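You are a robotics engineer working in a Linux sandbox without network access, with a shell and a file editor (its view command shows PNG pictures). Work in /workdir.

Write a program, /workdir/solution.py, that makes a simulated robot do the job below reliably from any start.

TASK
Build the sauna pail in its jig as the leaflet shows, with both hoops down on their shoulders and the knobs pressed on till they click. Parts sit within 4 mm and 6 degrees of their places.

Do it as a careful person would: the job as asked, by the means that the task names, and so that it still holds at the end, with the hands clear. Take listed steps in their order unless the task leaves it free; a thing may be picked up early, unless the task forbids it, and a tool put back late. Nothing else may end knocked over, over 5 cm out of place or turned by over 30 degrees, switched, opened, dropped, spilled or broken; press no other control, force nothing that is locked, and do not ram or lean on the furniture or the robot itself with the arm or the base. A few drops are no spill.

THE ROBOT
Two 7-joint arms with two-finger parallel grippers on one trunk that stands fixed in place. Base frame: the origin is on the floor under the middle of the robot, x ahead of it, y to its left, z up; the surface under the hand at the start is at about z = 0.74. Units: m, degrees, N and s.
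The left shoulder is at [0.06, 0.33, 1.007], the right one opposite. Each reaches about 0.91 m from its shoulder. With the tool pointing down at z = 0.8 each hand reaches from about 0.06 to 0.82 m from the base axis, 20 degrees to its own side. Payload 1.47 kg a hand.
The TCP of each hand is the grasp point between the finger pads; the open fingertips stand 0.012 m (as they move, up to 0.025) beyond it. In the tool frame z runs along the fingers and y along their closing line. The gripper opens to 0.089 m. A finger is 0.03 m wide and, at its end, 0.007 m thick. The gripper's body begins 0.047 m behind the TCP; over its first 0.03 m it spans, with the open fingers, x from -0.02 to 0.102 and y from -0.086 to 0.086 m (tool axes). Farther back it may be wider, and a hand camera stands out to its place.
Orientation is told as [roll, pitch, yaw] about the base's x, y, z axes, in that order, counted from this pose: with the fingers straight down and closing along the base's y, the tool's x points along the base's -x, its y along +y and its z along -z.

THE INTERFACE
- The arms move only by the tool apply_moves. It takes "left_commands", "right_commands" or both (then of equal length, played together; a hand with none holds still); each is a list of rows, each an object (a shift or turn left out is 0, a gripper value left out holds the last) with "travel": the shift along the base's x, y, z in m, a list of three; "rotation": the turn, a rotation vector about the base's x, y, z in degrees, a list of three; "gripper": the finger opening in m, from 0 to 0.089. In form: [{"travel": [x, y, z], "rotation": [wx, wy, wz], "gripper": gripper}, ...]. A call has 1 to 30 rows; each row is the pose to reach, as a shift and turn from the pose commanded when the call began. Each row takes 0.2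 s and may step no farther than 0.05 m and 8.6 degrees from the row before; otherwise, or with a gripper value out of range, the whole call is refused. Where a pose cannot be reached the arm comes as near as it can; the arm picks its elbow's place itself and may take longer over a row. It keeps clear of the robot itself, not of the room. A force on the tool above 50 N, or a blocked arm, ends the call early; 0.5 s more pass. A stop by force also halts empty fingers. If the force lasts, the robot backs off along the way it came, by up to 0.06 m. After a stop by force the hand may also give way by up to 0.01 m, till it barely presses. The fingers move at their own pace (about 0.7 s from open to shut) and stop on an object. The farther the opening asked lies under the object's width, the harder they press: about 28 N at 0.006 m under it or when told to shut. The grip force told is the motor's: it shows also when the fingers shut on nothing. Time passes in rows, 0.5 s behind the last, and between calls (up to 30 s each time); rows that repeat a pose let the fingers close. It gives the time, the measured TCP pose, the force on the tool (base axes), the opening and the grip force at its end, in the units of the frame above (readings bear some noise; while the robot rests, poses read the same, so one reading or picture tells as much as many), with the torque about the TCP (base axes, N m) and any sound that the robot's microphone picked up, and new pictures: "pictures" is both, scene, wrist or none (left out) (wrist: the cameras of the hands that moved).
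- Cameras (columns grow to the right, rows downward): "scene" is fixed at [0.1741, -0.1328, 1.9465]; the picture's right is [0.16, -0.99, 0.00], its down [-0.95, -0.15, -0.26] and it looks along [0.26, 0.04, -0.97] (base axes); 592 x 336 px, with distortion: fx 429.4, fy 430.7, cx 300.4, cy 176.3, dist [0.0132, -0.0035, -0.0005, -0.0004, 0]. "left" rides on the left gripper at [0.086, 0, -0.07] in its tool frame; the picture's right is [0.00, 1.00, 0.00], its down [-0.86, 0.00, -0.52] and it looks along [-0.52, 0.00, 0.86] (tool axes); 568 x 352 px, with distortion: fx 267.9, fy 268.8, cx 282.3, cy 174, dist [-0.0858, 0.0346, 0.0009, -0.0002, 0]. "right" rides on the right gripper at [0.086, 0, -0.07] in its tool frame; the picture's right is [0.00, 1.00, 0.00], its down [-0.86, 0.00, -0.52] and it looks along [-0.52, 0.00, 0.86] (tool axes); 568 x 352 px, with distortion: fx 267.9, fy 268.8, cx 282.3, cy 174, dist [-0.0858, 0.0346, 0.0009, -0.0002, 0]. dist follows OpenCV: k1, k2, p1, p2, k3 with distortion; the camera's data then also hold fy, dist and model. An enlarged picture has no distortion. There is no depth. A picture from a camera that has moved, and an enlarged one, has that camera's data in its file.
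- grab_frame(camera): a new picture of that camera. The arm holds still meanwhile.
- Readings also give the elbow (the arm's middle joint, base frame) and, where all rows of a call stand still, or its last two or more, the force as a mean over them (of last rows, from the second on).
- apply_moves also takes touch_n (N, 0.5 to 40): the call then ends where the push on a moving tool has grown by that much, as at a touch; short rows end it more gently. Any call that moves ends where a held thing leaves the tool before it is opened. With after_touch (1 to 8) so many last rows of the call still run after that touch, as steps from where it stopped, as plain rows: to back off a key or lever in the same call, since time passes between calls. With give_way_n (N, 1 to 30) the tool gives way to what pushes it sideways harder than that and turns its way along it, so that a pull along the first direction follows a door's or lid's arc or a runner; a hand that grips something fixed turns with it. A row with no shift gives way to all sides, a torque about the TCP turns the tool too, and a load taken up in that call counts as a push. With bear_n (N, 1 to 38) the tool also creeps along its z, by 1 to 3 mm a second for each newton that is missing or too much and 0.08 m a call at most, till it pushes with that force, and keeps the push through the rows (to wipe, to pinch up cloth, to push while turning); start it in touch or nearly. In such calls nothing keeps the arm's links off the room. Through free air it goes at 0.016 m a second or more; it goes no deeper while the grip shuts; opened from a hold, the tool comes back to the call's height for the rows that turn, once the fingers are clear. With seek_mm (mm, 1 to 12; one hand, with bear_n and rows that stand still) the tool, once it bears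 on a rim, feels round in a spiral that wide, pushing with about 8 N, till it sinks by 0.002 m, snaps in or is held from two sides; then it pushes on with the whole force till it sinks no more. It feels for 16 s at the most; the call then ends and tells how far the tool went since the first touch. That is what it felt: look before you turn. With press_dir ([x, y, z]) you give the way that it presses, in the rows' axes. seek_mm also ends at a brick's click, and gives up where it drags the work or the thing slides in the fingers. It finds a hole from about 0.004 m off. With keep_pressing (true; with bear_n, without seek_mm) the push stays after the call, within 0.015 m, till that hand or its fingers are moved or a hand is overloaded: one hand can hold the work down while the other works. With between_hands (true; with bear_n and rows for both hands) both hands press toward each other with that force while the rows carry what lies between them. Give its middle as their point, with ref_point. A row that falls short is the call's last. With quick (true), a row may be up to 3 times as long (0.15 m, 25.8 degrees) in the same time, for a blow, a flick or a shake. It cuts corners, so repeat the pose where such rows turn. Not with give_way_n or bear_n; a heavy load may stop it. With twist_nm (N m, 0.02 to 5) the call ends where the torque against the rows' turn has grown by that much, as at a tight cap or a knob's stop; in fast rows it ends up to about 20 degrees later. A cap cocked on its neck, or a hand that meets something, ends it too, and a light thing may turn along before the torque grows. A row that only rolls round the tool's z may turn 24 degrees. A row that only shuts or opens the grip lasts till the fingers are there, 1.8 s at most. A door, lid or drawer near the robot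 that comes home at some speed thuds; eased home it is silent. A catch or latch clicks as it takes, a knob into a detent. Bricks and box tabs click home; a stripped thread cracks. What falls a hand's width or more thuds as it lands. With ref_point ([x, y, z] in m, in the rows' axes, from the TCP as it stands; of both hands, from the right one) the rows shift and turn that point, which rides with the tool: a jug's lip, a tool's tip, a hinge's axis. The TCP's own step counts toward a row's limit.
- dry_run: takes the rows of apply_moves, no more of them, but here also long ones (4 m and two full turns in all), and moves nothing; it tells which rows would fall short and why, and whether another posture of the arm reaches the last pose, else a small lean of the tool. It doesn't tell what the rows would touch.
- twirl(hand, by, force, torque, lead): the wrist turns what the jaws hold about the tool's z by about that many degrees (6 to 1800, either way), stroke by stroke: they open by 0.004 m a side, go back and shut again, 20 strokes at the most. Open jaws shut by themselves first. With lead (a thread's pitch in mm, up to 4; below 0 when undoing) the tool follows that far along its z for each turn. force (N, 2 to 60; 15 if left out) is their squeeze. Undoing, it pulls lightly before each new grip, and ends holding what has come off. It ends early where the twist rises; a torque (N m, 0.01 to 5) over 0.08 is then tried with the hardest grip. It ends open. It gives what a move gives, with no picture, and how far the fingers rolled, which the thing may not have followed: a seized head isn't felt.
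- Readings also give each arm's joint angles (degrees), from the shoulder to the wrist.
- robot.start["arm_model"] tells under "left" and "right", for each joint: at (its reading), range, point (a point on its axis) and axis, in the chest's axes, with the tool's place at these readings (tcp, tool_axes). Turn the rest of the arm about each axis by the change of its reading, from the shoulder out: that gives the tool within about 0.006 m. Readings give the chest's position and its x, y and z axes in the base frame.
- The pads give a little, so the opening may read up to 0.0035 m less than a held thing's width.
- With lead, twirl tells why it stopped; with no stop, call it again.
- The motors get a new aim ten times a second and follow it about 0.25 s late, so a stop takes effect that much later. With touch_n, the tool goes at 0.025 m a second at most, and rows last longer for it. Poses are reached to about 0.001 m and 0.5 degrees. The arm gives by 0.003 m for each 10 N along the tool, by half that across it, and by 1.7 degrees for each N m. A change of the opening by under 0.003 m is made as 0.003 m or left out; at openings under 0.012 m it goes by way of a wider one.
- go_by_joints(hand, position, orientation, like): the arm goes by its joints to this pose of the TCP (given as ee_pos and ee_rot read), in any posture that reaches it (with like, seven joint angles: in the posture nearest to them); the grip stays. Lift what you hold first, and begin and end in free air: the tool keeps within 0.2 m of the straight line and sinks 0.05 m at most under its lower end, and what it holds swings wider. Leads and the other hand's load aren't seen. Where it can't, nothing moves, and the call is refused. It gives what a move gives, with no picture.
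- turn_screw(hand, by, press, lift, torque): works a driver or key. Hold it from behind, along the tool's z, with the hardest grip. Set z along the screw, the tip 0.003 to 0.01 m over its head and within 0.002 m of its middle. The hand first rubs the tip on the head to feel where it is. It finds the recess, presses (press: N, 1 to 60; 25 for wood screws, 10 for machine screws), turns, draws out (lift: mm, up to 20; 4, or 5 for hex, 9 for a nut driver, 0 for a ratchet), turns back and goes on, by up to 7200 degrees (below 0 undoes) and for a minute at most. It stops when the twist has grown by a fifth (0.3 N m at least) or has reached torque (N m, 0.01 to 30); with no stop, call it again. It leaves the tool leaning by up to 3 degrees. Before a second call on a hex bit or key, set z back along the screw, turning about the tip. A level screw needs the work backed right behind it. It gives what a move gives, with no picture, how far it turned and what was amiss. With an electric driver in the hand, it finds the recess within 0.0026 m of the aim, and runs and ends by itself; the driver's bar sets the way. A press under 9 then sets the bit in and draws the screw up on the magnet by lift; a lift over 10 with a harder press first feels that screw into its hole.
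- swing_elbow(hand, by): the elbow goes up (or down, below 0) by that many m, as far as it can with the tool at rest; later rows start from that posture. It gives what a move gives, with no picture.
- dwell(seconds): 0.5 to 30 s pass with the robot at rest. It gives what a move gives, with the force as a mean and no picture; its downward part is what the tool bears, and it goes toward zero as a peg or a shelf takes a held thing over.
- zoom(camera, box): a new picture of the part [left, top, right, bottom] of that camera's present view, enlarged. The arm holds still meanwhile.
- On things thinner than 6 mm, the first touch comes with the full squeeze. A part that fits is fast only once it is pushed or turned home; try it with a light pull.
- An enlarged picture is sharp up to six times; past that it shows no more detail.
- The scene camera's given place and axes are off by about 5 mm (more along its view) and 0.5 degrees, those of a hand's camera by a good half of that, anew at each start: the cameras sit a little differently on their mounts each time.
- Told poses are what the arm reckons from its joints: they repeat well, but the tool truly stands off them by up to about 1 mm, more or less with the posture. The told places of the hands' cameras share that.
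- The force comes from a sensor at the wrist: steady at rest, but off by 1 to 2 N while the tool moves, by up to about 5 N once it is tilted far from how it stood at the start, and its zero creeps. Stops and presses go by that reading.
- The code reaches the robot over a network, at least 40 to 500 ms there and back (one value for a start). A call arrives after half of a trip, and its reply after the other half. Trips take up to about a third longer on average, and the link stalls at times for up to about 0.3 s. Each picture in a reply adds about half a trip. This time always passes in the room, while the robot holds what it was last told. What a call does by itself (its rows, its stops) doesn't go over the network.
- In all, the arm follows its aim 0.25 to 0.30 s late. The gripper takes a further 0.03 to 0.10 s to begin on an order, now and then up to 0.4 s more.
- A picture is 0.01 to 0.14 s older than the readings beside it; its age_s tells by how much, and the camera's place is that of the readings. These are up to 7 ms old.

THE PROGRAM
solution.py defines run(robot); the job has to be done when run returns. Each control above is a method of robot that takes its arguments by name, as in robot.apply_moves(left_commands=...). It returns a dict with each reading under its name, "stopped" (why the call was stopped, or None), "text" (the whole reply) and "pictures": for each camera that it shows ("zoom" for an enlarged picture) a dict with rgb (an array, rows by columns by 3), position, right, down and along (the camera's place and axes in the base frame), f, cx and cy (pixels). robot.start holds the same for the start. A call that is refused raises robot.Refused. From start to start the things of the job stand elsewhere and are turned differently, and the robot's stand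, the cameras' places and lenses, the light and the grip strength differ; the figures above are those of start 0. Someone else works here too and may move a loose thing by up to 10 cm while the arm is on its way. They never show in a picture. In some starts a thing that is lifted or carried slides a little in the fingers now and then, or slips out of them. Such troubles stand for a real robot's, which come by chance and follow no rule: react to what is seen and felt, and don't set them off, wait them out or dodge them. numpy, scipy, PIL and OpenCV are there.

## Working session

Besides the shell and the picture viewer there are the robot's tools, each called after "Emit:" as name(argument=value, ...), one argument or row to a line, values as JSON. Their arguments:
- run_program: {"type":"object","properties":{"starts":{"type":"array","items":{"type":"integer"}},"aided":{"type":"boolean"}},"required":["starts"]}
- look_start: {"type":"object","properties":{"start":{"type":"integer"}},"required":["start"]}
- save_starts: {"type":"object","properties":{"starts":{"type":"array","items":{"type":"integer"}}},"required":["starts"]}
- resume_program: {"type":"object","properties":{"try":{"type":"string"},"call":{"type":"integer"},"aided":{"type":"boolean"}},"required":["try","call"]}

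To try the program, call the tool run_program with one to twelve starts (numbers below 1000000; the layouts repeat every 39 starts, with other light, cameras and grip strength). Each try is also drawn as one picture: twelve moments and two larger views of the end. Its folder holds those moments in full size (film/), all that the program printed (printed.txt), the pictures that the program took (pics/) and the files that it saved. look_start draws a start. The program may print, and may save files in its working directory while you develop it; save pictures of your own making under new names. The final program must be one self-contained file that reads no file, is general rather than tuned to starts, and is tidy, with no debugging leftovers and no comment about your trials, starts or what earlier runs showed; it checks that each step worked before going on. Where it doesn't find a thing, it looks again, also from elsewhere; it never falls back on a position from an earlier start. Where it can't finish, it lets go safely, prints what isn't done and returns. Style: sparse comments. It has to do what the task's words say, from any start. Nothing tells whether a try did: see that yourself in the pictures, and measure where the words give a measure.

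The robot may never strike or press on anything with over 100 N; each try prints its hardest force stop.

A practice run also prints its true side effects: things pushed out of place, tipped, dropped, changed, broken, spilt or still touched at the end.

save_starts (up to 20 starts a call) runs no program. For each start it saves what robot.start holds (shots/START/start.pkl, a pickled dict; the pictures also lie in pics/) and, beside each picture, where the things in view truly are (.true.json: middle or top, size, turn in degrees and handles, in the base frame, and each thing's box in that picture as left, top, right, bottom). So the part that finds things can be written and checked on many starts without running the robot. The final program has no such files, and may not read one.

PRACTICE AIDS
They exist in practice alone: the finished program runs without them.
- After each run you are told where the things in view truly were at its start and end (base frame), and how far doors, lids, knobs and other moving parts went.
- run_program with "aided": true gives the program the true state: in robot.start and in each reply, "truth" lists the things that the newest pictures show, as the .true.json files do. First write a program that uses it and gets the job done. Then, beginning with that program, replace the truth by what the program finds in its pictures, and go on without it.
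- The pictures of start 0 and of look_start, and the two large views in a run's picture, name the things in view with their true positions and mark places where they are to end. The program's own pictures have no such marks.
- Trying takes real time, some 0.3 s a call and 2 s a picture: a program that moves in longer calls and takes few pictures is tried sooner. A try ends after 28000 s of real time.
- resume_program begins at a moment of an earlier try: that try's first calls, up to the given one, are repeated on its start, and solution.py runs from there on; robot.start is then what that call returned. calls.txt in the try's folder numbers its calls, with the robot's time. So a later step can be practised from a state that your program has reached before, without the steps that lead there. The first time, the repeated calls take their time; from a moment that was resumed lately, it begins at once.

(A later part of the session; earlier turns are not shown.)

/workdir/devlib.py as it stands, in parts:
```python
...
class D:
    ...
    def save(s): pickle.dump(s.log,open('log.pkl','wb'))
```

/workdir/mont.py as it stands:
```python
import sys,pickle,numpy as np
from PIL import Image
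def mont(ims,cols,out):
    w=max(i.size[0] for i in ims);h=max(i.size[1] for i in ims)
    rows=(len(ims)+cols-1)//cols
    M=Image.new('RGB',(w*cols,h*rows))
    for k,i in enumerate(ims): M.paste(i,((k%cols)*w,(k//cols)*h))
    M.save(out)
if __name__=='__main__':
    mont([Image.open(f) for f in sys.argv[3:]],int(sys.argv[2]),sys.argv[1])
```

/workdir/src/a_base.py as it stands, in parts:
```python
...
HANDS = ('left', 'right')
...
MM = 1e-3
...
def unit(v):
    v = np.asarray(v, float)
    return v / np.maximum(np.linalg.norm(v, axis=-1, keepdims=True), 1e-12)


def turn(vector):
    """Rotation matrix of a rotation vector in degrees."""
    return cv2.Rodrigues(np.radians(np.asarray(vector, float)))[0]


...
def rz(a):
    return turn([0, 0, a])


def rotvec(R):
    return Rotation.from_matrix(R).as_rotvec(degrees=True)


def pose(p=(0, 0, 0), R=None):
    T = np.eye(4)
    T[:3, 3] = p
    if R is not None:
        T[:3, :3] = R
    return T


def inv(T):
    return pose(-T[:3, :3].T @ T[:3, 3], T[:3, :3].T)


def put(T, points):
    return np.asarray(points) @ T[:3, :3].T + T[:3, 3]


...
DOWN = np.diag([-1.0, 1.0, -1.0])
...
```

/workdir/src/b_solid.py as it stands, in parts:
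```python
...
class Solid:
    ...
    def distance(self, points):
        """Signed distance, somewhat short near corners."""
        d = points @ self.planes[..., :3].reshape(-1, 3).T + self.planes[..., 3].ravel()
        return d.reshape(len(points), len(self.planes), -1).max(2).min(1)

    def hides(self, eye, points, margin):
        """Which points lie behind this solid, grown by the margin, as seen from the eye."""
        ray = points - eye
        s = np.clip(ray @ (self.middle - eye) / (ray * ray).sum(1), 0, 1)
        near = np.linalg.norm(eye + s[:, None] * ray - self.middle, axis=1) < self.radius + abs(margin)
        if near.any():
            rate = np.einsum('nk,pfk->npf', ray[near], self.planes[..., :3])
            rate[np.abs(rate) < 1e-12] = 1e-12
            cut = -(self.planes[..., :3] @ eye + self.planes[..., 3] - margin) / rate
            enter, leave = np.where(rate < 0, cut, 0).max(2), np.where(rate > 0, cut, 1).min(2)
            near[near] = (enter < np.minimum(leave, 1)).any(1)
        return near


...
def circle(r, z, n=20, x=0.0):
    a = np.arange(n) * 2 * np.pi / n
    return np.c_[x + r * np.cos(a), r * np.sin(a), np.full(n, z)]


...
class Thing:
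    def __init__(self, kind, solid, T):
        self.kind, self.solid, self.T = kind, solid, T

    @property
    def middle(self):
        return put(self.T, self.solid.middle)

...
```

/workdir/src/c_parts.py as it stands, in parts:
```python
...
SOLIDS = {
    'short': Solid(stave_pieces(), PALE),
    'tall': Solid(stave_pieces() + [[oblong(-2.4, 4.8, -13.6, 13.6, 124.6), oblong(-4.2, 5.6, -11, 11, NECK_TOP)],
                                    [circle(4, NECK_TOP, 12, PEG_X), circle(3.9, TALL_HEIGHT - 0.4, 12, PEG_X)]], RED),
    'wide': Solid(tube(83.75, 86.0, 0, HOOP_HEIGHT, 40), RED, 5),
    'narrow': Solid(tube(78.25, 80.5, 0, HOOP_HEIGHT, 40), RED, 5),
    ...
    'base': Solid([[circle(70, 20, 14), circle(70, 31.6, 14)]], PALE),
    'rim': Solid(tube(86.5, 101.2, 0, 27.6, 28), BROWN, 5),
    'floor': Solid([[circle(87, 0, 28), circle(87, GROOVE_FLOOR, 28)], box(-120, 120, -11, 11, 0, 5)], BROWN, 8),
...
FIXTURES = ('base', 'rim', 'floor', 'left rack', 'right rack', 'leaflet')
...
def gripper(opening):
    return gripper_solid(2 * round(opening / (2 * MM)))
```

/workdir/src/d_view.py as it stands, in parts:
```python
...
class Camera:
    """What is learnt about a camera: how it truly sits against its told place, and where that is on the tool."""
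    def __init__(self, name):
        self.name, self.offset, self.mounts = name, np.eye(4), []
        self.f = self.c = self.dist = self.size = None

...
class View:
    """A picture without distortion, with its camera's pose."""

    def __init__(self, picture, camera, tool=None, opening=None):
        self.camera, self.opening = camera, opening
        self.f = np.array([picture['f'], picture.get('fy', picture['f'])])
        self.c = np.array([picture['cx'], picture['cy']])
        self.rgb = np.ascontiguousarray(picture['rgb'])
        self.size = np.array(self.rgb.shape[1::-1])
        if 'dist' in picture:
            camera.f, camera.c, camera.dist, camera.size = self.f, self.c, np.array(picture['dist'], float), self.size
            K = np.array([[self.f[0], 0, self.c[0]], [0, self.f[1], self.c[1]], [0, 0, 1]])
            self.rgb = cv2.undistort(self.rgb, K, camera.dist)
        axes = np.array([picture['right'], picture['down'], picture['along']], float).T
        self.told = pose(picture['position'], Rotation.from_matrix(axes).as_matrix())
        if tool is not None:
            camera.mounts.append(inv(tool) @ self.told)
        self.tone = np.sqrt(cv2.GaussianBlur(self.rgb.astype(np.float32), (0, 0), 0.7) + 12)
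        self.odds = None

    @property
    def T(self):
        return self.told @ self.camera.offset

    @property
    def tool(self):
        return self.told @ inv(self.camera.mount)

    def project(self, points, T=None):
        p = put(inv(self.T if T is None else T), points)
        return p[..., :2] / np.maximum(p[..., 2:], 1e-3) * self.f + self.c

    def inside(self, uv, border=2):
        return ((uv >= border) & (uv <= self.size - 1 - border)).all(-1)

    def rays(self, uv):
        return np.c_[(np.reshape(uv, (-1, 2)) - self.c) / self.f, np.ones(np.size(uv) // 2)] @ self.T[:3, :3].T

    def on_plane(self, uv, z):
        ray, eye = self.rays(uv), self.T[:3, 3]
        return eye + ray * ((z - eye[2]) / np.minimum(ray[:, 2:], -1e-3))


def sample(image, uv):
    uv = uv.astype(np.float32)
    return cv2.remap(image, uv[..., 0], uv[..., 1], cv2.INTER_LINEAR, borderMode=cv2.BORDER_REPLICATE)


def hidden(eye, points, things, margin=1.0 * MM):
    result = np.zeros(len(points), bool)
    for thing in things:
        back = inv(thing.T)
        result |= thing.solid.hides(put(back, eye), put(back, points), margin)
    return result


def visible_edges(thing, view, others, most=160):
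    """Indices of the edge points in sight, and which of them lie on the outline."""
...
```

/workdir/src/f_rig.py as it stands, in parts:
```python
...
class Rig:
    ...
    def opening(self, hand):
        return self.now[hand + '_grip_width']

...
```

```bash
cd /workdir && python - <<'E'
p=open('src/d_view.py').read()
head=p[:p.index("        self.tone = np.sqrt")]
rest='''        self.tone = np.sqrt(cv2.GaussianBlur(self.rgb.astype(np.float32), (0, 0), 0.7) + 12)
        self.blind = np.zeros(self.rgb.shape[:2], np.uint8)
        for piece in gripper(opening).pieces[:6]:
            uv = self.project(put(self.tool, piece.reshape(-1, 3)), self.told)
            cv2.fillConvexPoly(self.blind, cv2.convexHull(np.clip(uv, -9999, 9999).astype(np.int32)), 1)
        self.blind = cv2.dilate(self.blind, np.ones((3, 3)), iterations=int(self.f[0] / 130)) > 0
        self.odds = colour_odds(self.rgb, camera.felt(self))
        self.patches, self.staged = {}, []
        self.label = self.depth = None

    @property
    def T(self):
        return self.told @ self.camera.offset

    @property
    def tool(self):
        return self.told @ inv(self.camera.mount)

    def local(self, points):
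        return put(inv(self.T), points)

    def project(self, points, T=None):
        p = put(inv(self.T if T is None else T), points)
        return p[..., :2] / np.maximum(p[..., 2:], 1e-3) * self.f + self.c

    def inside(self, uv, border=2):
        return ((uv >= border) & (uv <= self.size - 1 - border)).all(-1)

    def pixels(self, points):
        """Row, column and depth of the points, and which of them are in sight."""
        p = self.local(points)
        uv = p[:, :2] / np.maximum(p[:, 2:], 1e-3) * self.f + self.c
        u, v = np.clip(np.rint(uv), 0, self.size - 1).astype(int).T
        return v, u, p[:, 2], self.inside(uv) & ~self.blind[v, u]

    def rays(self, low, high):
        """The rays, at depth one, through a window of pixels."""
        x, y = (((np.arange(low[i], high[i]) - self.c[i]) / self.f[i]).astype(np.float32) for i in (0, 1))
        return x[None, :], y[:, None]

    def patch(self, thing):
        """The window that a thing covers, and its depth there."""
        key = thing.kind, thing.T.tobytes(), self.camera.offset.tobytes()
        if key not in self.patches:
            T = inv(self.T) @ thing.T
            windows = []
            for piece, planes in zip(thing.solid.pieces, thing.solid.planes):
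                p = put(T, piece.reshape(-1, 3))
                uv = p[:, :2] / np.maximum(p[:, 2:], 0.01) * self.f + self.c
                low, high = np.maximum(uv.min(0), 0).astype(int), np.minimum(uv.max(0) + 2, self.size).astype(int)
                if (high > low).all():
                    windows.append((low, high, (planes @ inv(T)).astype(np.float32)))
            first = np.min([w[0] for w in windows] or [(0, 0)], 0)
            last = np.max([w[1] for w in windows] or [(0, 0)], 0)
            depth = np.full((last - first)[::-1], np.inf, np.float32)
            for low, high, planes in windows:
                x, y = self.rays(low, high)
                a, b, c, d = planes.T[:, :, None, None]
                rate = a * x + b * y + c
                cut = -d / np.where(rate == 0, np.float32(1e-12), rate)
                enter, leave = np.where(rate < 0, cut, 0).max(0), np.where(rate >= 0, cut, np.inf).min(0)
                part = depth[window(low - first, high - first)]
                np.minimum(part, np.where(enter < leave, enter, np.inf), out=part)
            if len(self.patches) > 80:
                self.patches.clear()
            self.patches[key] = window(first, last), depth
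        return self.patches[key]

    def stage(self, things):
        """Works out which of these things each pixel should show, and at what depth."""
        self.staged = list(things)
        self.label = np.full(self.blind.shape, -1, np.int8)
        self.depth = np.full(self.blind.shape, np.inf, np.float32)
        for index, thing in enumerate(self.staged):
            where, depth = self.patch(thing)
            self.label[where][depth < self.depth[where]] = index
            np.minimum(self.depth[where], depth, out=self.depth[where])
        return self

    def shows(self, thing, points, slack=3 * MM):
        """Which of a thing's points no other staged thing hides."""
        v, u, depth, seen = self.pixels(points)
        own = self.staged.index(thing) if thing in self.staged else -2
        return seen & ((self.label[v, u] == own) | (self.depth[v, u] > depth - slack))


def window(low, high):
    return slice(low[1], high[1]), slice(low[0], high[0])


def sample(image, uv):
    uv = uv.astype(np.float32)
    return cv2.remap(image, uv[..., 0], uv[..., 1], cv2.INTER_LINEAR, borderMode=cv2.BORDER_REPLICATE)


def thinned(index, most):
    return index[np.linspace(0, len(index) - 1, min(len(index), most)).astype(int)]


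def visible_edges(thing, view, most=120):
    """Indices of the edge points in sight, and which of them lie on the outline."""
    solid = thing.solid
    eye = put(inv(thing.T), view.T[:3, 3])
    sight = unit(eye - solid.edge)
    a, b = (solid.n1 * sight).sum(1), (solid.n2 * sight).sum(1)
    outline = a * b <= 0
    index = np.flatnonzero(outline | (solid.sharp & (a > 0.15) & (b > 0.15)))
    index = thinned(index[view.shows(thing, put(thing.T, solid.edge[index]))], 2 * most)
    lifted = solid.edge[index] + 0.4 * MM * unit(solid.n1[index] + solid.n2[index])
    index = thinned(index[~solid.hides(eye, lifted)], most)
    return index, outline[index]


def match_edges(thing, view, index, outline, reach):
    """For each edge point the likeliest edge in the picture within reach (m): its pixel, normal and merit."""
    solid, R = thing.solid, thing.T[:3, :3]
    points = put(thing.T, solid.edge[index])
    uv = view.project(points)
    along = unit(view.project(points + MM * solid.tangent[index] @ R.T) - uv)
    normal = along[:, ::-1] * [1, -1]
    out = view.project(points + MM * (solid.n1[index] + solid.n2[index]) @ R.T) - uv
    normal *= np.where((normal * out).sum(1) < 0, -1, 1)[:, None]
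    span = float(np.clip(reach * view.f[0] / np.median(view.local(points)[:, 2]), 1.6, 30))
    steps = np.arange(-np.ceil(span) - 3, np.ceil(span) + 3.1, 0.5)
    line = uv[:, None] + steps[:, None] * normal[:, None]
    tone = sum(sample(view.tone, line + s * along[:, None]) for s in (-1.2, 0, 1.2)) / 3
    slope = np.linalg.norm(tone[:, 2:] - tone[:, :-2], axis=2)
    before, here, after = slope[:, :-2], slope[:, 1:-1], slope[:, 2:]
    steps, line = steps[2:-2], line[:, 2:-2]
    merit = here ** 2 / (here ** 2 + 0.45 ** 2) * ((here >= before) & (here > after)) * view.inside(line)
    within, beyond = (sample(view.odds[solid.colour], line + s * normal[:, None]) / 255 for s in (-1.8, 2.5))
    merit *= (0.15 + 0.85 * within) * np.where(outline[:, None], 1 - 0.45 * beyond, 0.3 + 0.4 * beyond)
    best = (merit * np.exp(-0.5 * (steps / (0.7 * span)) ** 2) * (np.abs(steps) <= span + 0.5)).argmax(1)
    pick = np.arange(len(index)), best
    bend = np.minimum(before[pick] - 2 * here[pick] + after[pick], -1e-6)
    offset = steps[best] + np.clip(0.25 * (before[pick] - after[pick]) / bend, -0.25, 0.25)
    return uv + offset[:, None] * normal, normal, merit[pick] * (best > 0)


def nudge(x):
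    return pose(x[:3], turn(np.degrees(x[3:])))


def refine(things, views, leeway, reaches=(4, 2, 1), frame=None, cameras=(), most=120):
    """Moves the things as one until their edges meet the pictures', and tells how well they do.

    The leeway is how far they may well be off along (mm) and about (degrees) the frame's axes.
    The cameras named have their offsets fitted too.
    """
    frame = pose(things[0].middle) if frame is None else frame
    starts, offsets = [inv(frame) @ thing.T for thing in things], [camera.offset for camera in cameras]
    leeway = np.r_[leeway, np.tile([4, 4, 4, 0.5, 0.5, 0.5], len(cameras))]
    stiffness = (np.maximum(leeway, 1e-3) * np.tile([MM] * 3 + [np.pi / 180] * 3, 1 + len(cameras))) ** -2.0
    x, quality = np.zeros(len(leeway)), 0.0
    for reach in reaches:
        matches = []
        for view, thing in itertools.product(views, things):
            index, outline = visible_edges(thing, view, most)
            if len(index) >= 6:
                matches.append((view, thing, index, *match_edges(thing, view, index, outline, reach * MM)))
        for _ in range(3 * bool(matches)):
            H, g, fits = np.diag(stiffness), -stiffness * x, []
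            for view, thing, index, uv, normal, merit in matches:
                points = put(thing.T, thing.solid.edge[index])
                p = view.local(points)
                scale = view.f[0] / p[:, 2]
                miss = ((p[:, :2] / p[:, 2:] * view.f + view.c - uv) * normal).sum(1) / scale
                slope = np.c_[normal, -(normal * p[:, :2]).sum(1) / p[:, 2]]
                lever = (points - frame[:3, 3]) @ frame[:3, :3] - x[:3]
                push = slope @ view.T[:3, :3].T @ frame[:3, :3]
                J = np.zeros((len(p), len(x)))
                J[:, :6] = np.c_[push, np.cross(lever, push)]
                if view.camera in cameras:
                    k = 6 + 6 * cameras.index(view.camera)
                    J[:, k:k + 6] = -np.c_[slope, np.cross(p, slope)]
                noise = np.hypot(0.4 / scale, 0.25 * MM)
                weight = merit / (1 + (miss / np.maximum(noise, 0.35 * reach * MM)) ** 2) / noise ** 2 * 0.3
                H, g = H + (J.T * weight) @ J, g - J.T @ (weight * miss)
                fits.append(merit * np.exp(-0.5 * (miss / (1.5 * noise)) ** 2))
            x, quality = x + np.linalg.solve(H, g), np.concatenate(fits).mean()
            for thing, start in zip(things, starts):
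                thing.T = frame @ nudge(x[:6]) @ start
            for k, (camera, offset) in enumerate(zip(cameras, offsets)):
                camera.offset = offset @ nudge(x[6 + 6 * k:12 + 6 * k])
    return quality
'''
head=head.replace("def __init__(self, picture, camera, tool=None, opening=None):\n        self.camera, self.opening = camera, opening","def __init__(self, picture, camera, tool, opening):\n        self.camera = camera")
head=head.replace("        if tool is not None:\n            camera.mounts.append(inv(tool) @ self.told)","        camera.mounts.append(inv(tool) @ self.told)")
open('src/d_view.py','w').write(head+rest)
b=open('src/b_solid.py').read()
b=b.replace('''    def hides(self, eye, points, margin):
        """Which points lie behind this solid, grown by the margin, as seen from the eye."""
        ray = points - eye
        s = np.clip(ray @ (self.middle - eye) / (ray * ray).sum(1), 0, 1)
        near = np.linalg.norm(eye + s[:, None] * ray - self.middle, axis=1) < self.radius + abs(margin)
        if near.any():
            rate = np.einsum('nk,pfk->npf', ray[near], self.planes[..., :3])
            rate[np.abs(rate) < 1e-12] = 1e-12
            cut = -(self.planes[..., :3] @ eye + self.planes[..., 3] - margin) / rate
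            enter, leave = np.where(rate < 0, cut, 0).max(2), np.where(rate > 0, cut, 1).min(2)
            near[near] = (enter < np.minimum(leave, 1)).any(1)
        return near
''','''    def hides(self, eye, points):
        """Which points lie behind this solid, as seen from the eye."""
        normals = self.planes[..., :3].transpose(1, 0, 2)
        rate = normals @ (points - eye).T + 1e-15
        cut = -(normals @ eye + self.planes[..., 3].T)[..., None] / rate
        enter, leave = np.where(rate < 0, cut, 0).max(0), np.where(rate > 0, cut, 1).min(0)
        return (enter < np.minimum(leave, 1)).any(0)
''')
b=b.replace('''        d = points @ self.planes[..., :3].reshape(-1, 3).T + self.planes[..., 3].ravel()
        return d.reshape(len(points), len(self.planes), -1).max(2).min(1)''','''        return (self.planes[..., :3] @ points.T + self.planes[..., 3:]).max(1).min(0)''')
b=b.replace('''    def __init__(self, kind, solid, T):
        self.kind, self.solid, self.T = kind, solid, T
''','''    def __init__(self, kind, T, solid=None):
        self.kind, self.T, self.solid = kind, T, solid or SOLIDS[kind]
''')
open('src/b_solid.py','w').write(b)
E
cat > geo.py <<'E'
import glob,pickle,json,time,sys,os
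for f in sorted(glob.glob('/workdir/src/*.py')): exec(compile(open(f).read(),f,'exec'))
from PIL import Image
from mont import mont
def draw(view,things,k=2,box=None):
    im=cv2.resize(view.rgb,None,fx=k,fy=k,interpolation=cv2.INTER_CUBIC)
    if view.label is None: view.stage(things)
    for t in things:
        i,o=visible_edges(t,view,1500)
        if len(i)==0: continue
        uv=(view.project(put(t.T,t.solid.edge[i]))+0.5)*k-0.5
        for p,q in zip(uv,o): cv2.circle(im,(int(p[0]*16),int(p[1]*16)),int(5*k+3),(0,255,0) if q else (0,120,255),-1,cv2.LINE_AA,4)
    return Image.fromarray(im)
def tool(l,h): return pose(l['st'][h+'_ee_pos'],Rotation.from_euler('xyz',l['st'][h+'_ee_rot'],degrees=True).as_matrix()@DOWN)
def load(f,tags=None):
    L=[l for l in pickle.load(open(f,'rb')) if l['cam']!='scene' and (tags is None or l['tag'] in tags)]
    C={h:Camera(h) for h in HANDS}
    V=[]
    for l in L:
        v=View(l['pic'],C[l['cam']],tool(l,l['cam']),l['st'][l['cam']+'_grip_width']);v.tag=l['tag'];V.append(v)
    return L,V,C
def truth(s):
    T={}
    for c in ('scene','left','right'):
        for t in json.load(open(f'/workdir/shots/{s%39}/pics/000_{c}.true.json'))['things']: T[(t['name'],tuple(t['centre']))]=t
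    return list(T.values())
KIND={'short pale stave':'short','tall brown stave':'tall','wide copper hoop':'wide','narrow copper hoop':'narrow','pail handle bar':'bar','handle knob':'knob'}
def tthing(t):
    k=KIND[t['name']];S=SOLIDS[k]
    return Thing(k,pose([*t['centre'][:2],0.74],rz(t['yaw']))@pose([-S.middle[0],0,0]))
E
cat > t1.py <<'E'
exec(open('geo.py').read())
Camera.felt=lambda s,v:None
colour_odds=lambda rgb,f:np.full((6,)+rgb.shape[:2],200,np.uint8)
JJ=pickle.load(open('jigs.pkl','rb'));out={}
for s in (1,12,13,16,25,27,32,33,5,4):
    L,V,C=load(f'runs/009_start{s}/log.pkl',('survey','jig'))
    T=pose([JJ[s][0]*MM,JJ[s][1]*MM,0.74]);F=[Thing(k,T) for k in FIXTURES]
    P=[tthing(t) for t in truth(s) if t['tilt']==0]
    t0=time.time()
    for r,cams in (((10,6,4),[]),((5,3,2),list(C.values())),((1.5,1),list(C.values()))):
        for v in V: v.stage(F+P)
        q=refine([F[i] for i in (0,1,3,4)],V,[20,20,3,0,0,3],r,F[0].T,cams)
        for f in F: f.T=F[0].T
    for v in V: v.stage(F+P)
    lf=F[5];ql=refine([lf],V,[10,10,0,0,0,2],(8,4,2),F[0].T)
    print(s,round(time.time()-t0,1),round(q,2),(F[0].T[:3,3]/MM).round(1),rotvec(F[0].T[:3,:3]).round(2),[((c.offset[:3,3]/MM).round(1).tolist(),rotvec(c.offset[:3,:3]).round(2).tolist()) for c in C.values()],'leaf',round(ql,2),((inv(F[0].T)@lf.T)[:3,3]/MM).round(1))
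    out[s]=(F[0].T,{h:c.offset for h,c in C.items()})
    if s==5: mont([draw(V[i],F+P,1.5) for i in (0,1,6,7,10,12)],2,'v/a.png')
pickle.dump(out,open('cal.pkl','wb'))
E
python t1.py
```

```text
1 4.5 0.3 [ 478.6 -129.3  740.3] [0.  0.  0.2] [([0.7, -0.0, -2.2], [0.17, -0.48, -0.39]), ([-0.8, -0.5, -2.0], [0.35, 0.09, 0.02])] leaf 0.31 [-0.3 -3.4  0. ]
12 4.3 0.33 [ 430.2 -129.8  741. ] [ 0.   -0.    0.01] [([1.5, 3.1, 0.4], [-0.09, 0.08, 0.17]), ([-1.9, 0.6, -6.5], [0.11, -0.32, 0.11])] leaf 0.06 [3.8 2.2 0. ]
13 4.1 0.3 [579.7 -80.4 742.9] [-0.    0.   -0.02] [([-1.1, -1.6, -7.0], [0.17, 0.16, -0.1]), ([-2.9, 3.9, 0.9], [-0.01, -0.11, 0.09])] leaf 0.03 [ 2.9 -4.6  0. ]
16 4.2 0.29 [580.5  20.2 741.3] [ 0.   -0.   -0.04] [([8.3, 1.9, -1.4], [-0.23, -0.31, 0.03]), ([0.2, -1.5, -3.7], [-0.13, 0.13, 0.43])] leaf 0.08 [-1.9  3.   0. ]
25 4.4 0.28 [ 479.6 -130.7  739.7] [-0.    0.   -0.04] [([-0.3, -1.3, -2.6], [-0.28, 0.05, 0.23]), ([-0.1, -1.5, 1.6], [-0.26, 0.05, 0.06])] leaf 0.07 [2.7 9.7 0. ]
27 4.5 0.33 [ 530.1 -180.5  741.5] [-0.   -0.   -0.09] [([-1.9, -0.1, -2.0], [-0.22, -0.05, 0.31]), ([0.2, 1.2, -3.3], [0.05, -0.16, 0.05])] leaf 0.08 [-1.9 -1.1 -0. ]
32 4.3 0.23 [ 430.4 -129.8  739.3] [-0.    0.   -0.05] [([3.0, -1.9, 4.6], [-0.28, -0.19, 0.04]), ([-3.9, -1.0, -0.7], [-0.07, 0.17, 0.08])] leaf 0.11 [ 2.1  1.  -0. ]
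33 4.3 0.26 [429.8 -79.4 740.5] [-0.   -0.   -0.02] [([-2.6, -1.3, 2.1], [0.01, 0.07, -0.31]), ([1.5, 0.5, 2.1], [-0.05, 0.25, 0.08])] leaf 0.05 [1.3 1.4 0. ]
5 4.9 0.32 [430.6 -80.  741.8] [ 0.   -0.    0.07] [([-0.0, -0.5, -1.4], [-0.01, -0.03, 0.01]), ([-3.0, -0.6, -8.9], [-0.25, -0.08, 0.07])] leaf 0.06 [ 1.5  8.4 -0. ]
4 4.4 0.22 [580.7 -30.4 741.2] [ 0.   0.  -0.1] [([-2.2, -2.1, -0.6], [-0.14, 0.27, -0.04]), ([-2.7, -1.4, -3.3], [-0.14, -0.23, 0.16])] leaf 0.04 [-0.9 -1.3  0. ]
```

View /workdir/v/a.png

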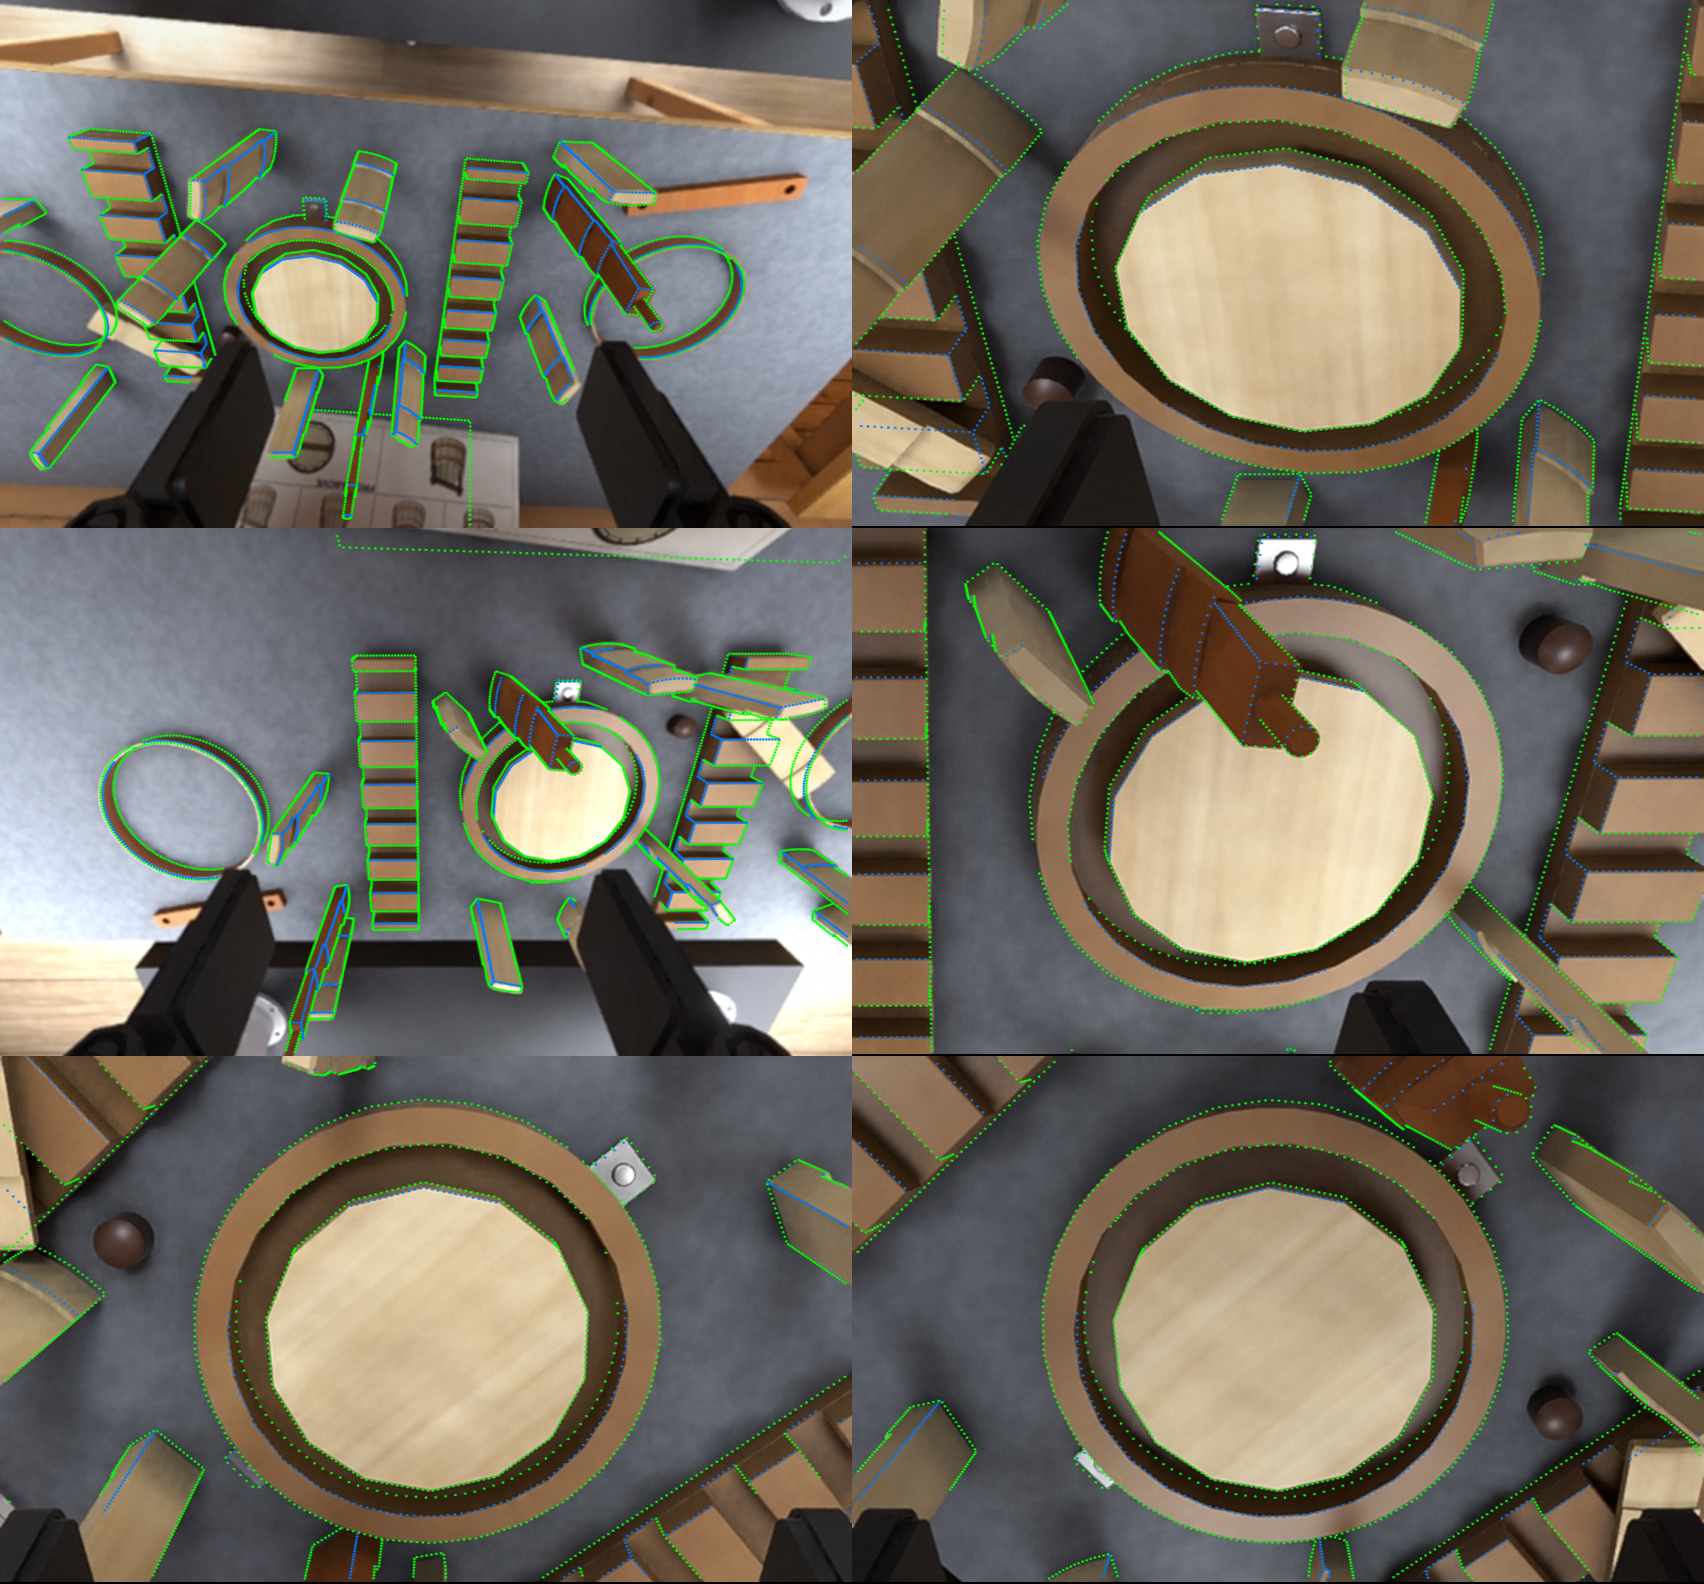

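```bash
cd /workdir && cat > t2.py <<'E'
exec(open('geo.py').read())
Camera.felt=lambda s,v:None
colour_odds=lambda rgb,f:np.full((6,)+rgb.shape[:2],200,np.uint8)
cal=pickle.load(open('cal.pkl','rb'));G={};data=[];ims=[]
for s,(T,off) in cal.items():
    L,V,C=load(f'runs/009_start{s}/log.pkl',('survey','jig'))
    for h in C: C[h].offset=off[h]
    F=[Thing(k,T) for k in FIXTURES[:5]]
    P=[tthing(t) for t in truth(s) if t['tilt']==0]
    for v in V:
        v.stage(F+P)
        if v.tag!='jig': continue
        for t in F[:2]:
            i,o=visible_edges(t,v,600)
            if len(i)<5: continue
            uv,n,m=match_edges(t,v,i,o,0.002);E=t.solid.edge[i];X=put(T,E);p=v.local(X)
            miss=((v.project(X)-uv)*n).sum(1)*p[:,2]/v.f[0]
            g=np.c_[n,-(n*p[:,:2]).sum(1)/p[:,2]]@v.T[:3,:3].T
            for e,gg,ms,mm in zip(E,g,miss,m):
                if mm>0.25: G.setdefault((t.kind,round(np.hypot(*e[:2])*1000/4)*4,round(e[2]*1000)),[]).append((gg@unit(e*[1,1,0]),gg[2],-ms*1000))
    ims.append(Image.fromarray(V[0].rgb));ims.append(Image.fromarray(V[15].rgb))
    del L,V
for k,a in sorted(G.items()):
    a=np.array(a)
    if len(a)<300: continue
    w=np.ones(len(a))
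    for _ in range(8):
        x=np.linalg.lstsq(a[:,:2]*w[:,None],a[:,2]*w,rcond=None)[0];r=a[:,2]-a[:,:2]@x;w=1/np.sqrt(1+(r/.3)**2)
    print(k,len(a),'dr,dz',x.round(2),'res',np.median(abs(r)).round(2))
mont([i.resize((426,264)) for i in ims],4,'v/a.png')
E
python t2.py
```

```text
('base', 68, 20) 7071 dr,dz [-0.33 -0.02] res 0.33
('base', 68, 32) 18179 dr,dz [-0.09  0.03] res 0.21
('rim', 84, 28) 5542 dr,dz [0.19 0.04] res 0.29
('rim', 88, 28) 11079 dr,dz [-0.07  0.04] res 0.3
('rim', 100, 0) 4774 dr,dz [-0.69  0.91] res 0.37
('rim', 100, 28) 20513 dr,dz [-0.41  0.25] res 0.27
```

View /workdir/v/a.png

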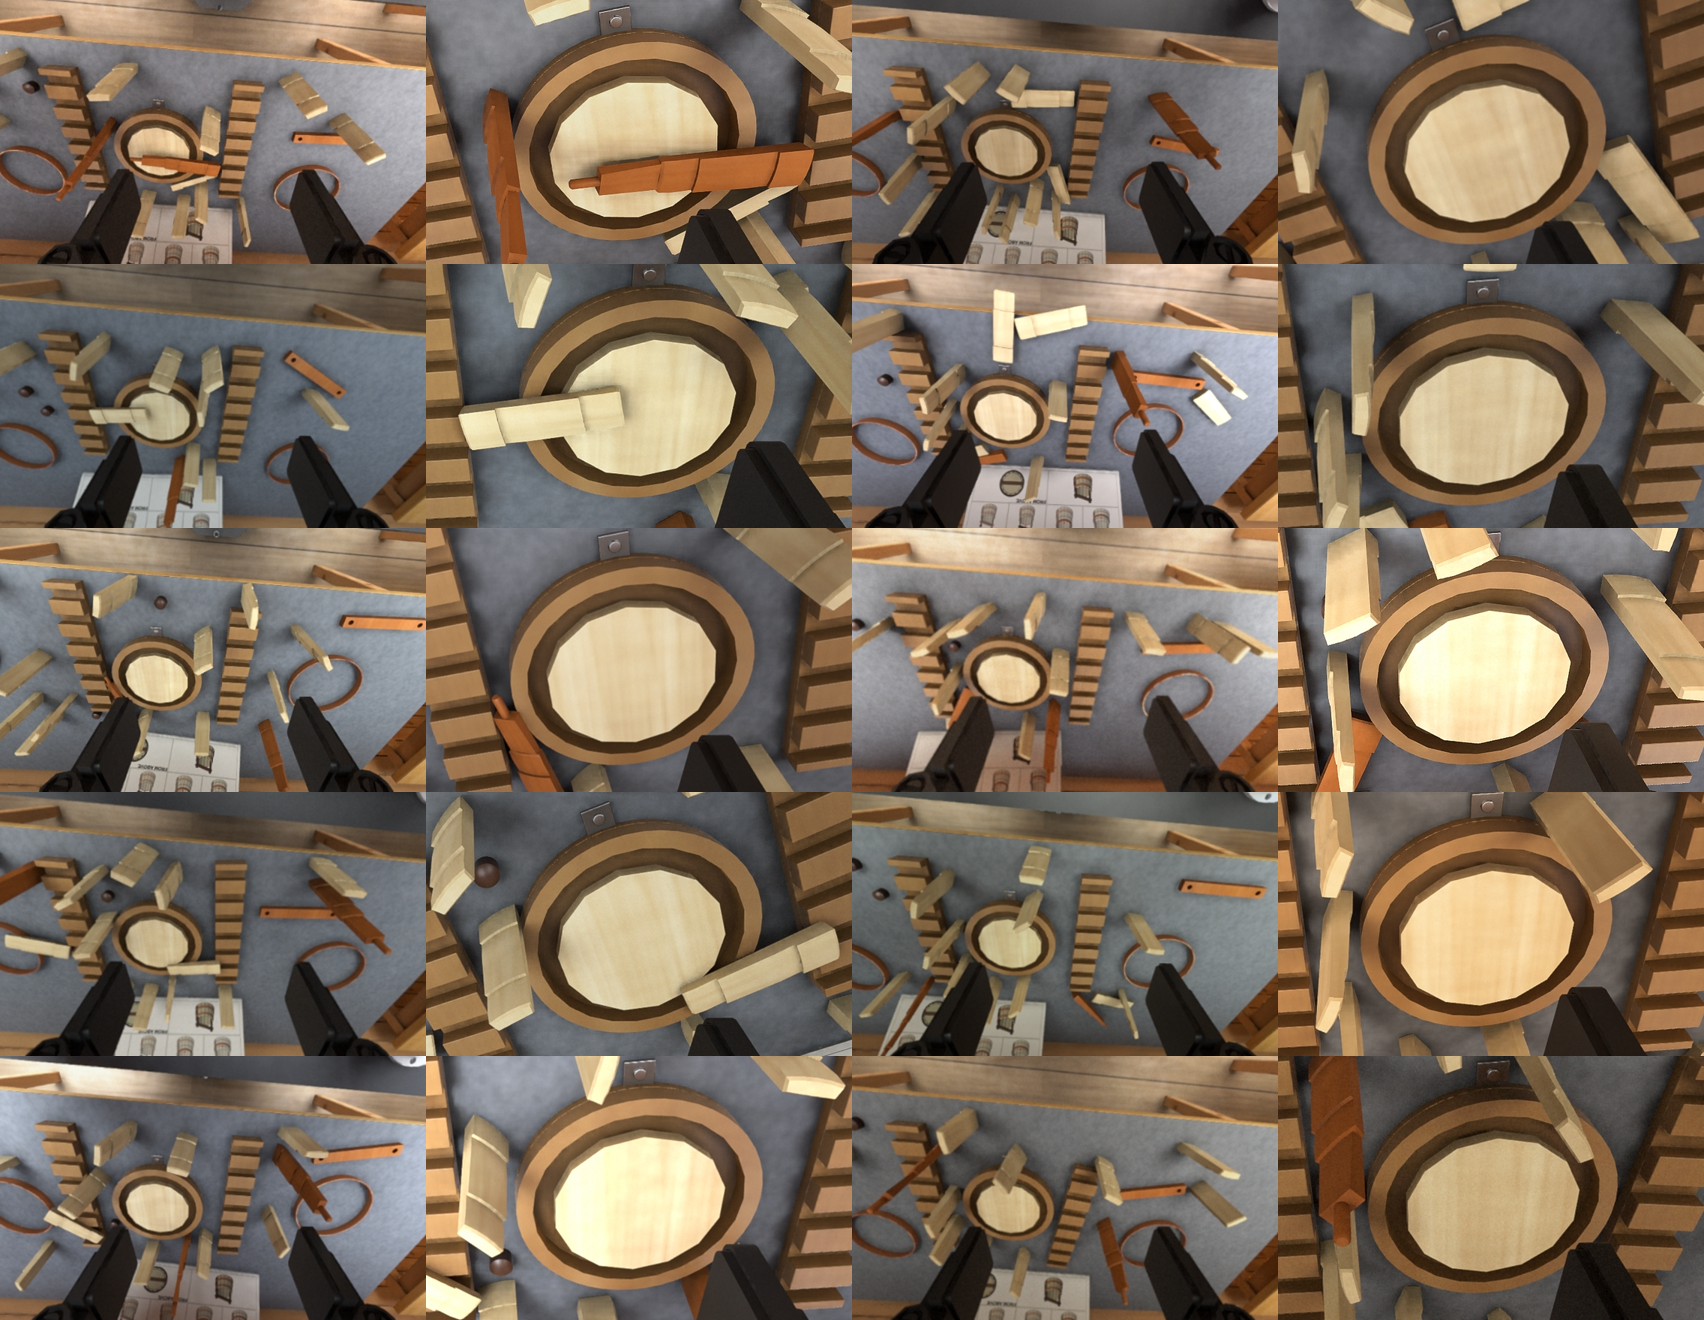

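```bash
cd /workdir && sed -i 's/tube(86.5, 101.2, 0, 27.6, 28)/tube(86.6, 100.8, 0, 27.7, 28)/' src/c_parts.py && cat > t2.py <<'E'
exec(open('geo.py').read())
Camera.felt=lambda s,v:None
colour_odds=lambda rgb,f:np.full((6,)+rgb.shape[:2],200,np.uint8)
cal=pickle.load(open('cal.pkl','rb'));data=[];rng=np.random.default_rng(0)
for s,(T,off) in cal.items():
    L,V,C=load(f'runs/009_start{s}/log.pkl',('survey','jig'))
    for h in C: C[h].offset=off[h]
    F=[Thing(k,T) for k in FIXTURES[:5]]
    P=[tthing(t) for t in truth(s) if t['tilt']==0]
    rows=[]
    for n,v in enumerate(V):
        v.stage(F+P)
        x,y=v.rays((0,0),v.size);d=np.stack(np.broadcast_arrays(x,y,np.float32(1)),-1)@v.T[:3,:3].T
        X=v.T[:3,3]+d*((0.74-v.T[2,3])/np.minimum(d[...,2:],-1e-3))-T[:3,3]
        felt=(v.label<0)&~v.blind&(abs(X[...,0])<0.19)&(abs(X[...,1])<0.6)
        rgb=cv2.GaussianBlur(v.rgb,(0,0),0.8)
        fm=np.median(rgb[felt],0) if felt.sum()>500 else np.zeros(3)
        base=(v.label==0)&~v.blind
        rows.append((fm.round().astype(int).tolist(),np.median(rgb[base],0).astype(int).tolist() if base.sum()>50 else None))
        k=np.ones((5,5) if v.tag=='survey' else (9,9),np.uint8)
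        masks=[('felt',felt)]+[(t.kind,(v.label==i)&~v.blind) for i,t in enumerate(F+P)]
        for name,m in masks:
            m=cv2.erode(m.astype(np.uint8),k if name not in('wide','narrow') else np.ones((3,3),np.uint8))>0
            px=rgb[m]
            if len(px): data.append((s,v.camera.name,n,v.tag,name,px[rng.integers(len(px),size=min(len(px),1500 if name=='felt' else 150))],fm))
    if s in(5,13): print(s,*rows[:14],sep='\n')
pickle.dump(data,open('col.pkl','wb'))
E
python t2.py
```

```text
13
([91, 98, 106], [187, 177, 142])
([78, 85, 91], [210, 198, 160])
([100, 107, 117], [189, 178, 143])
([97, 105, 115], [191, 181, 148])
([99, 108, 118], [174, 164, 138])
([96, 104, 113], [204, 194, 158])
([103, 111, 121], [207, 197, 163])
([82, 88, 94], [213, 203, 168])
([94, 101, 109], [199, 188, 154])
([89, 97, 105], [193, 183, 148])
([82, 88, 96], [204, 193, 157])
([78, 85, 91], [203, 193, 158])
([75, 81, 88], [188, 180, 148])
([88, 96, 103], [216, 206, 167])
5
([112, 114, 120], [220, 200, 161])
([79, 81, 87], [215, 193, 155])
([144, 148, 155], [254, 244, 201])
([131, 135, 145], [247, 226, 185])
([114, 117, 126], [204, 190, 161])
([109, 111, 119], [237, 218, 179])
([124, 128, 139], [254, 237, 197])
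([84, 85, 91], [227, 207, 171])
([95, 97, 105], [211, 192, 156])
([107, 109, 117], [251, 228, 185])
([81, 83, 89], [216, 195, 158])
([79, 81, 87], [208, 187, 152])
([74, 76, 81], [196, 177, 146])
([79, 81, 87], [211, 190, 154])
```

```bash
cd /workdir && cat > t3.py <<'E'
import pickle,numpy as np
from PIL import Image
data=pickle.load(open('col.pkl','rb'))
fm={}
for s,h,n,tag,name,px,f in data:
    if name=='felt' and tag=='survey': fm.setdefault((s,h),[]).append(px)
def feat(px):
    g=np.log(px.astype(float)+8);return np.stack([g[...,0]-g[...,1],g[...,2]-g[...,1],g[...,1]],-1)
F={}
for k,v in fm.items():
    a=feat(np.concatenate(v));b=a[:,1]-a[:,0];F[k]=np.median(a[b>np.median(b)],0)
print(np.round(list(F.values()),2))
cls={'felt':0,'base':1,'short':1,'rim':2,'floor':2,'left rack':2,'right rack':2,'tall':3,'wide':3,'narrow':3,'bar':3,'knob':4,'leaflet':5}
D={}
for s,h,n,tag,name,px,f in data: D.setdefault(name,[]).append(feat(px)-F[s,h])
D={k:np.concatenate(v) for k,v in D.items()}
pickle.dump(D,open('feat.pkl','wb'))
print({k:len(v) for k,v in D.items()})
im=np.zeros((700,1400,3),np.uint8)
col={'felt':(80,120,255),'base':(255,255,160),'short':(255,255,0),'rim':(0,200,0),'left rack':(0,255,120),'floor':(0,120,120),'tall':(255,0,0),'wide':(255,0,255),'bar':(255,140,0),'knob':(255,255,255),'leaflet':(0,255,255)}
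rng=np.random.default_rng(0)
for r in range(10):
  for k,c in col.items():
    if k not in D: continue
    a=D[k][rng.integers(len(D[k]),size=600)]
    for ox,(x,y) in ((0,(a[:,0]*600+80,-a[:,1]*600+80)),(700,(a[:,0]*600+80,-a[:,2]*200+250))):
        x=np.clip(x,0,698).astype(int)+ox;y=np.clip(y,0,698).astype(int);im[y,x]=c;im[y+1,x]=c
Image.fromarray(im).save('v/a.png')
E
python t3.py
```

```text
[[ 0.01  0.03  5.1 ]
 [-0.01  0.04  5.01]
 [ 0.    0.03  4.85]
 [-0.01  0.05  4.94]
 [-0.09  0.09  4.8 ]
 [-0.07  0.06  4.91]
 [-0.03  0.09  5.06]
 [-0.05  0.06  4.96]
 [-0.05  0.05  4.98]
 [-0.02  0.06  5.04]
 [ 0.01  0.02  5.  ]
 [-0.02  0.04  5.14]
 [-0.05  0.05  4.82]
 [-0.04  0.05  5.02]
 [-0.05  0.    4.98]
 [ 0.06 -0.05  5.16]
 [-0.04  0.08  5.06]
 [-0.03  0.06  5.24]
 [ 0.    0.    4.9 ]
 [ 0.02 -0.01  4.84]]
{'felt': 420000, 'base': 39251, 'rim': 42000, 'floor': 35677, 'left rack': 38963, 'right rack': 38538, 'tall': 33586, 'short': 252049, 'wide': 17966, 'narrow': 17500}
```

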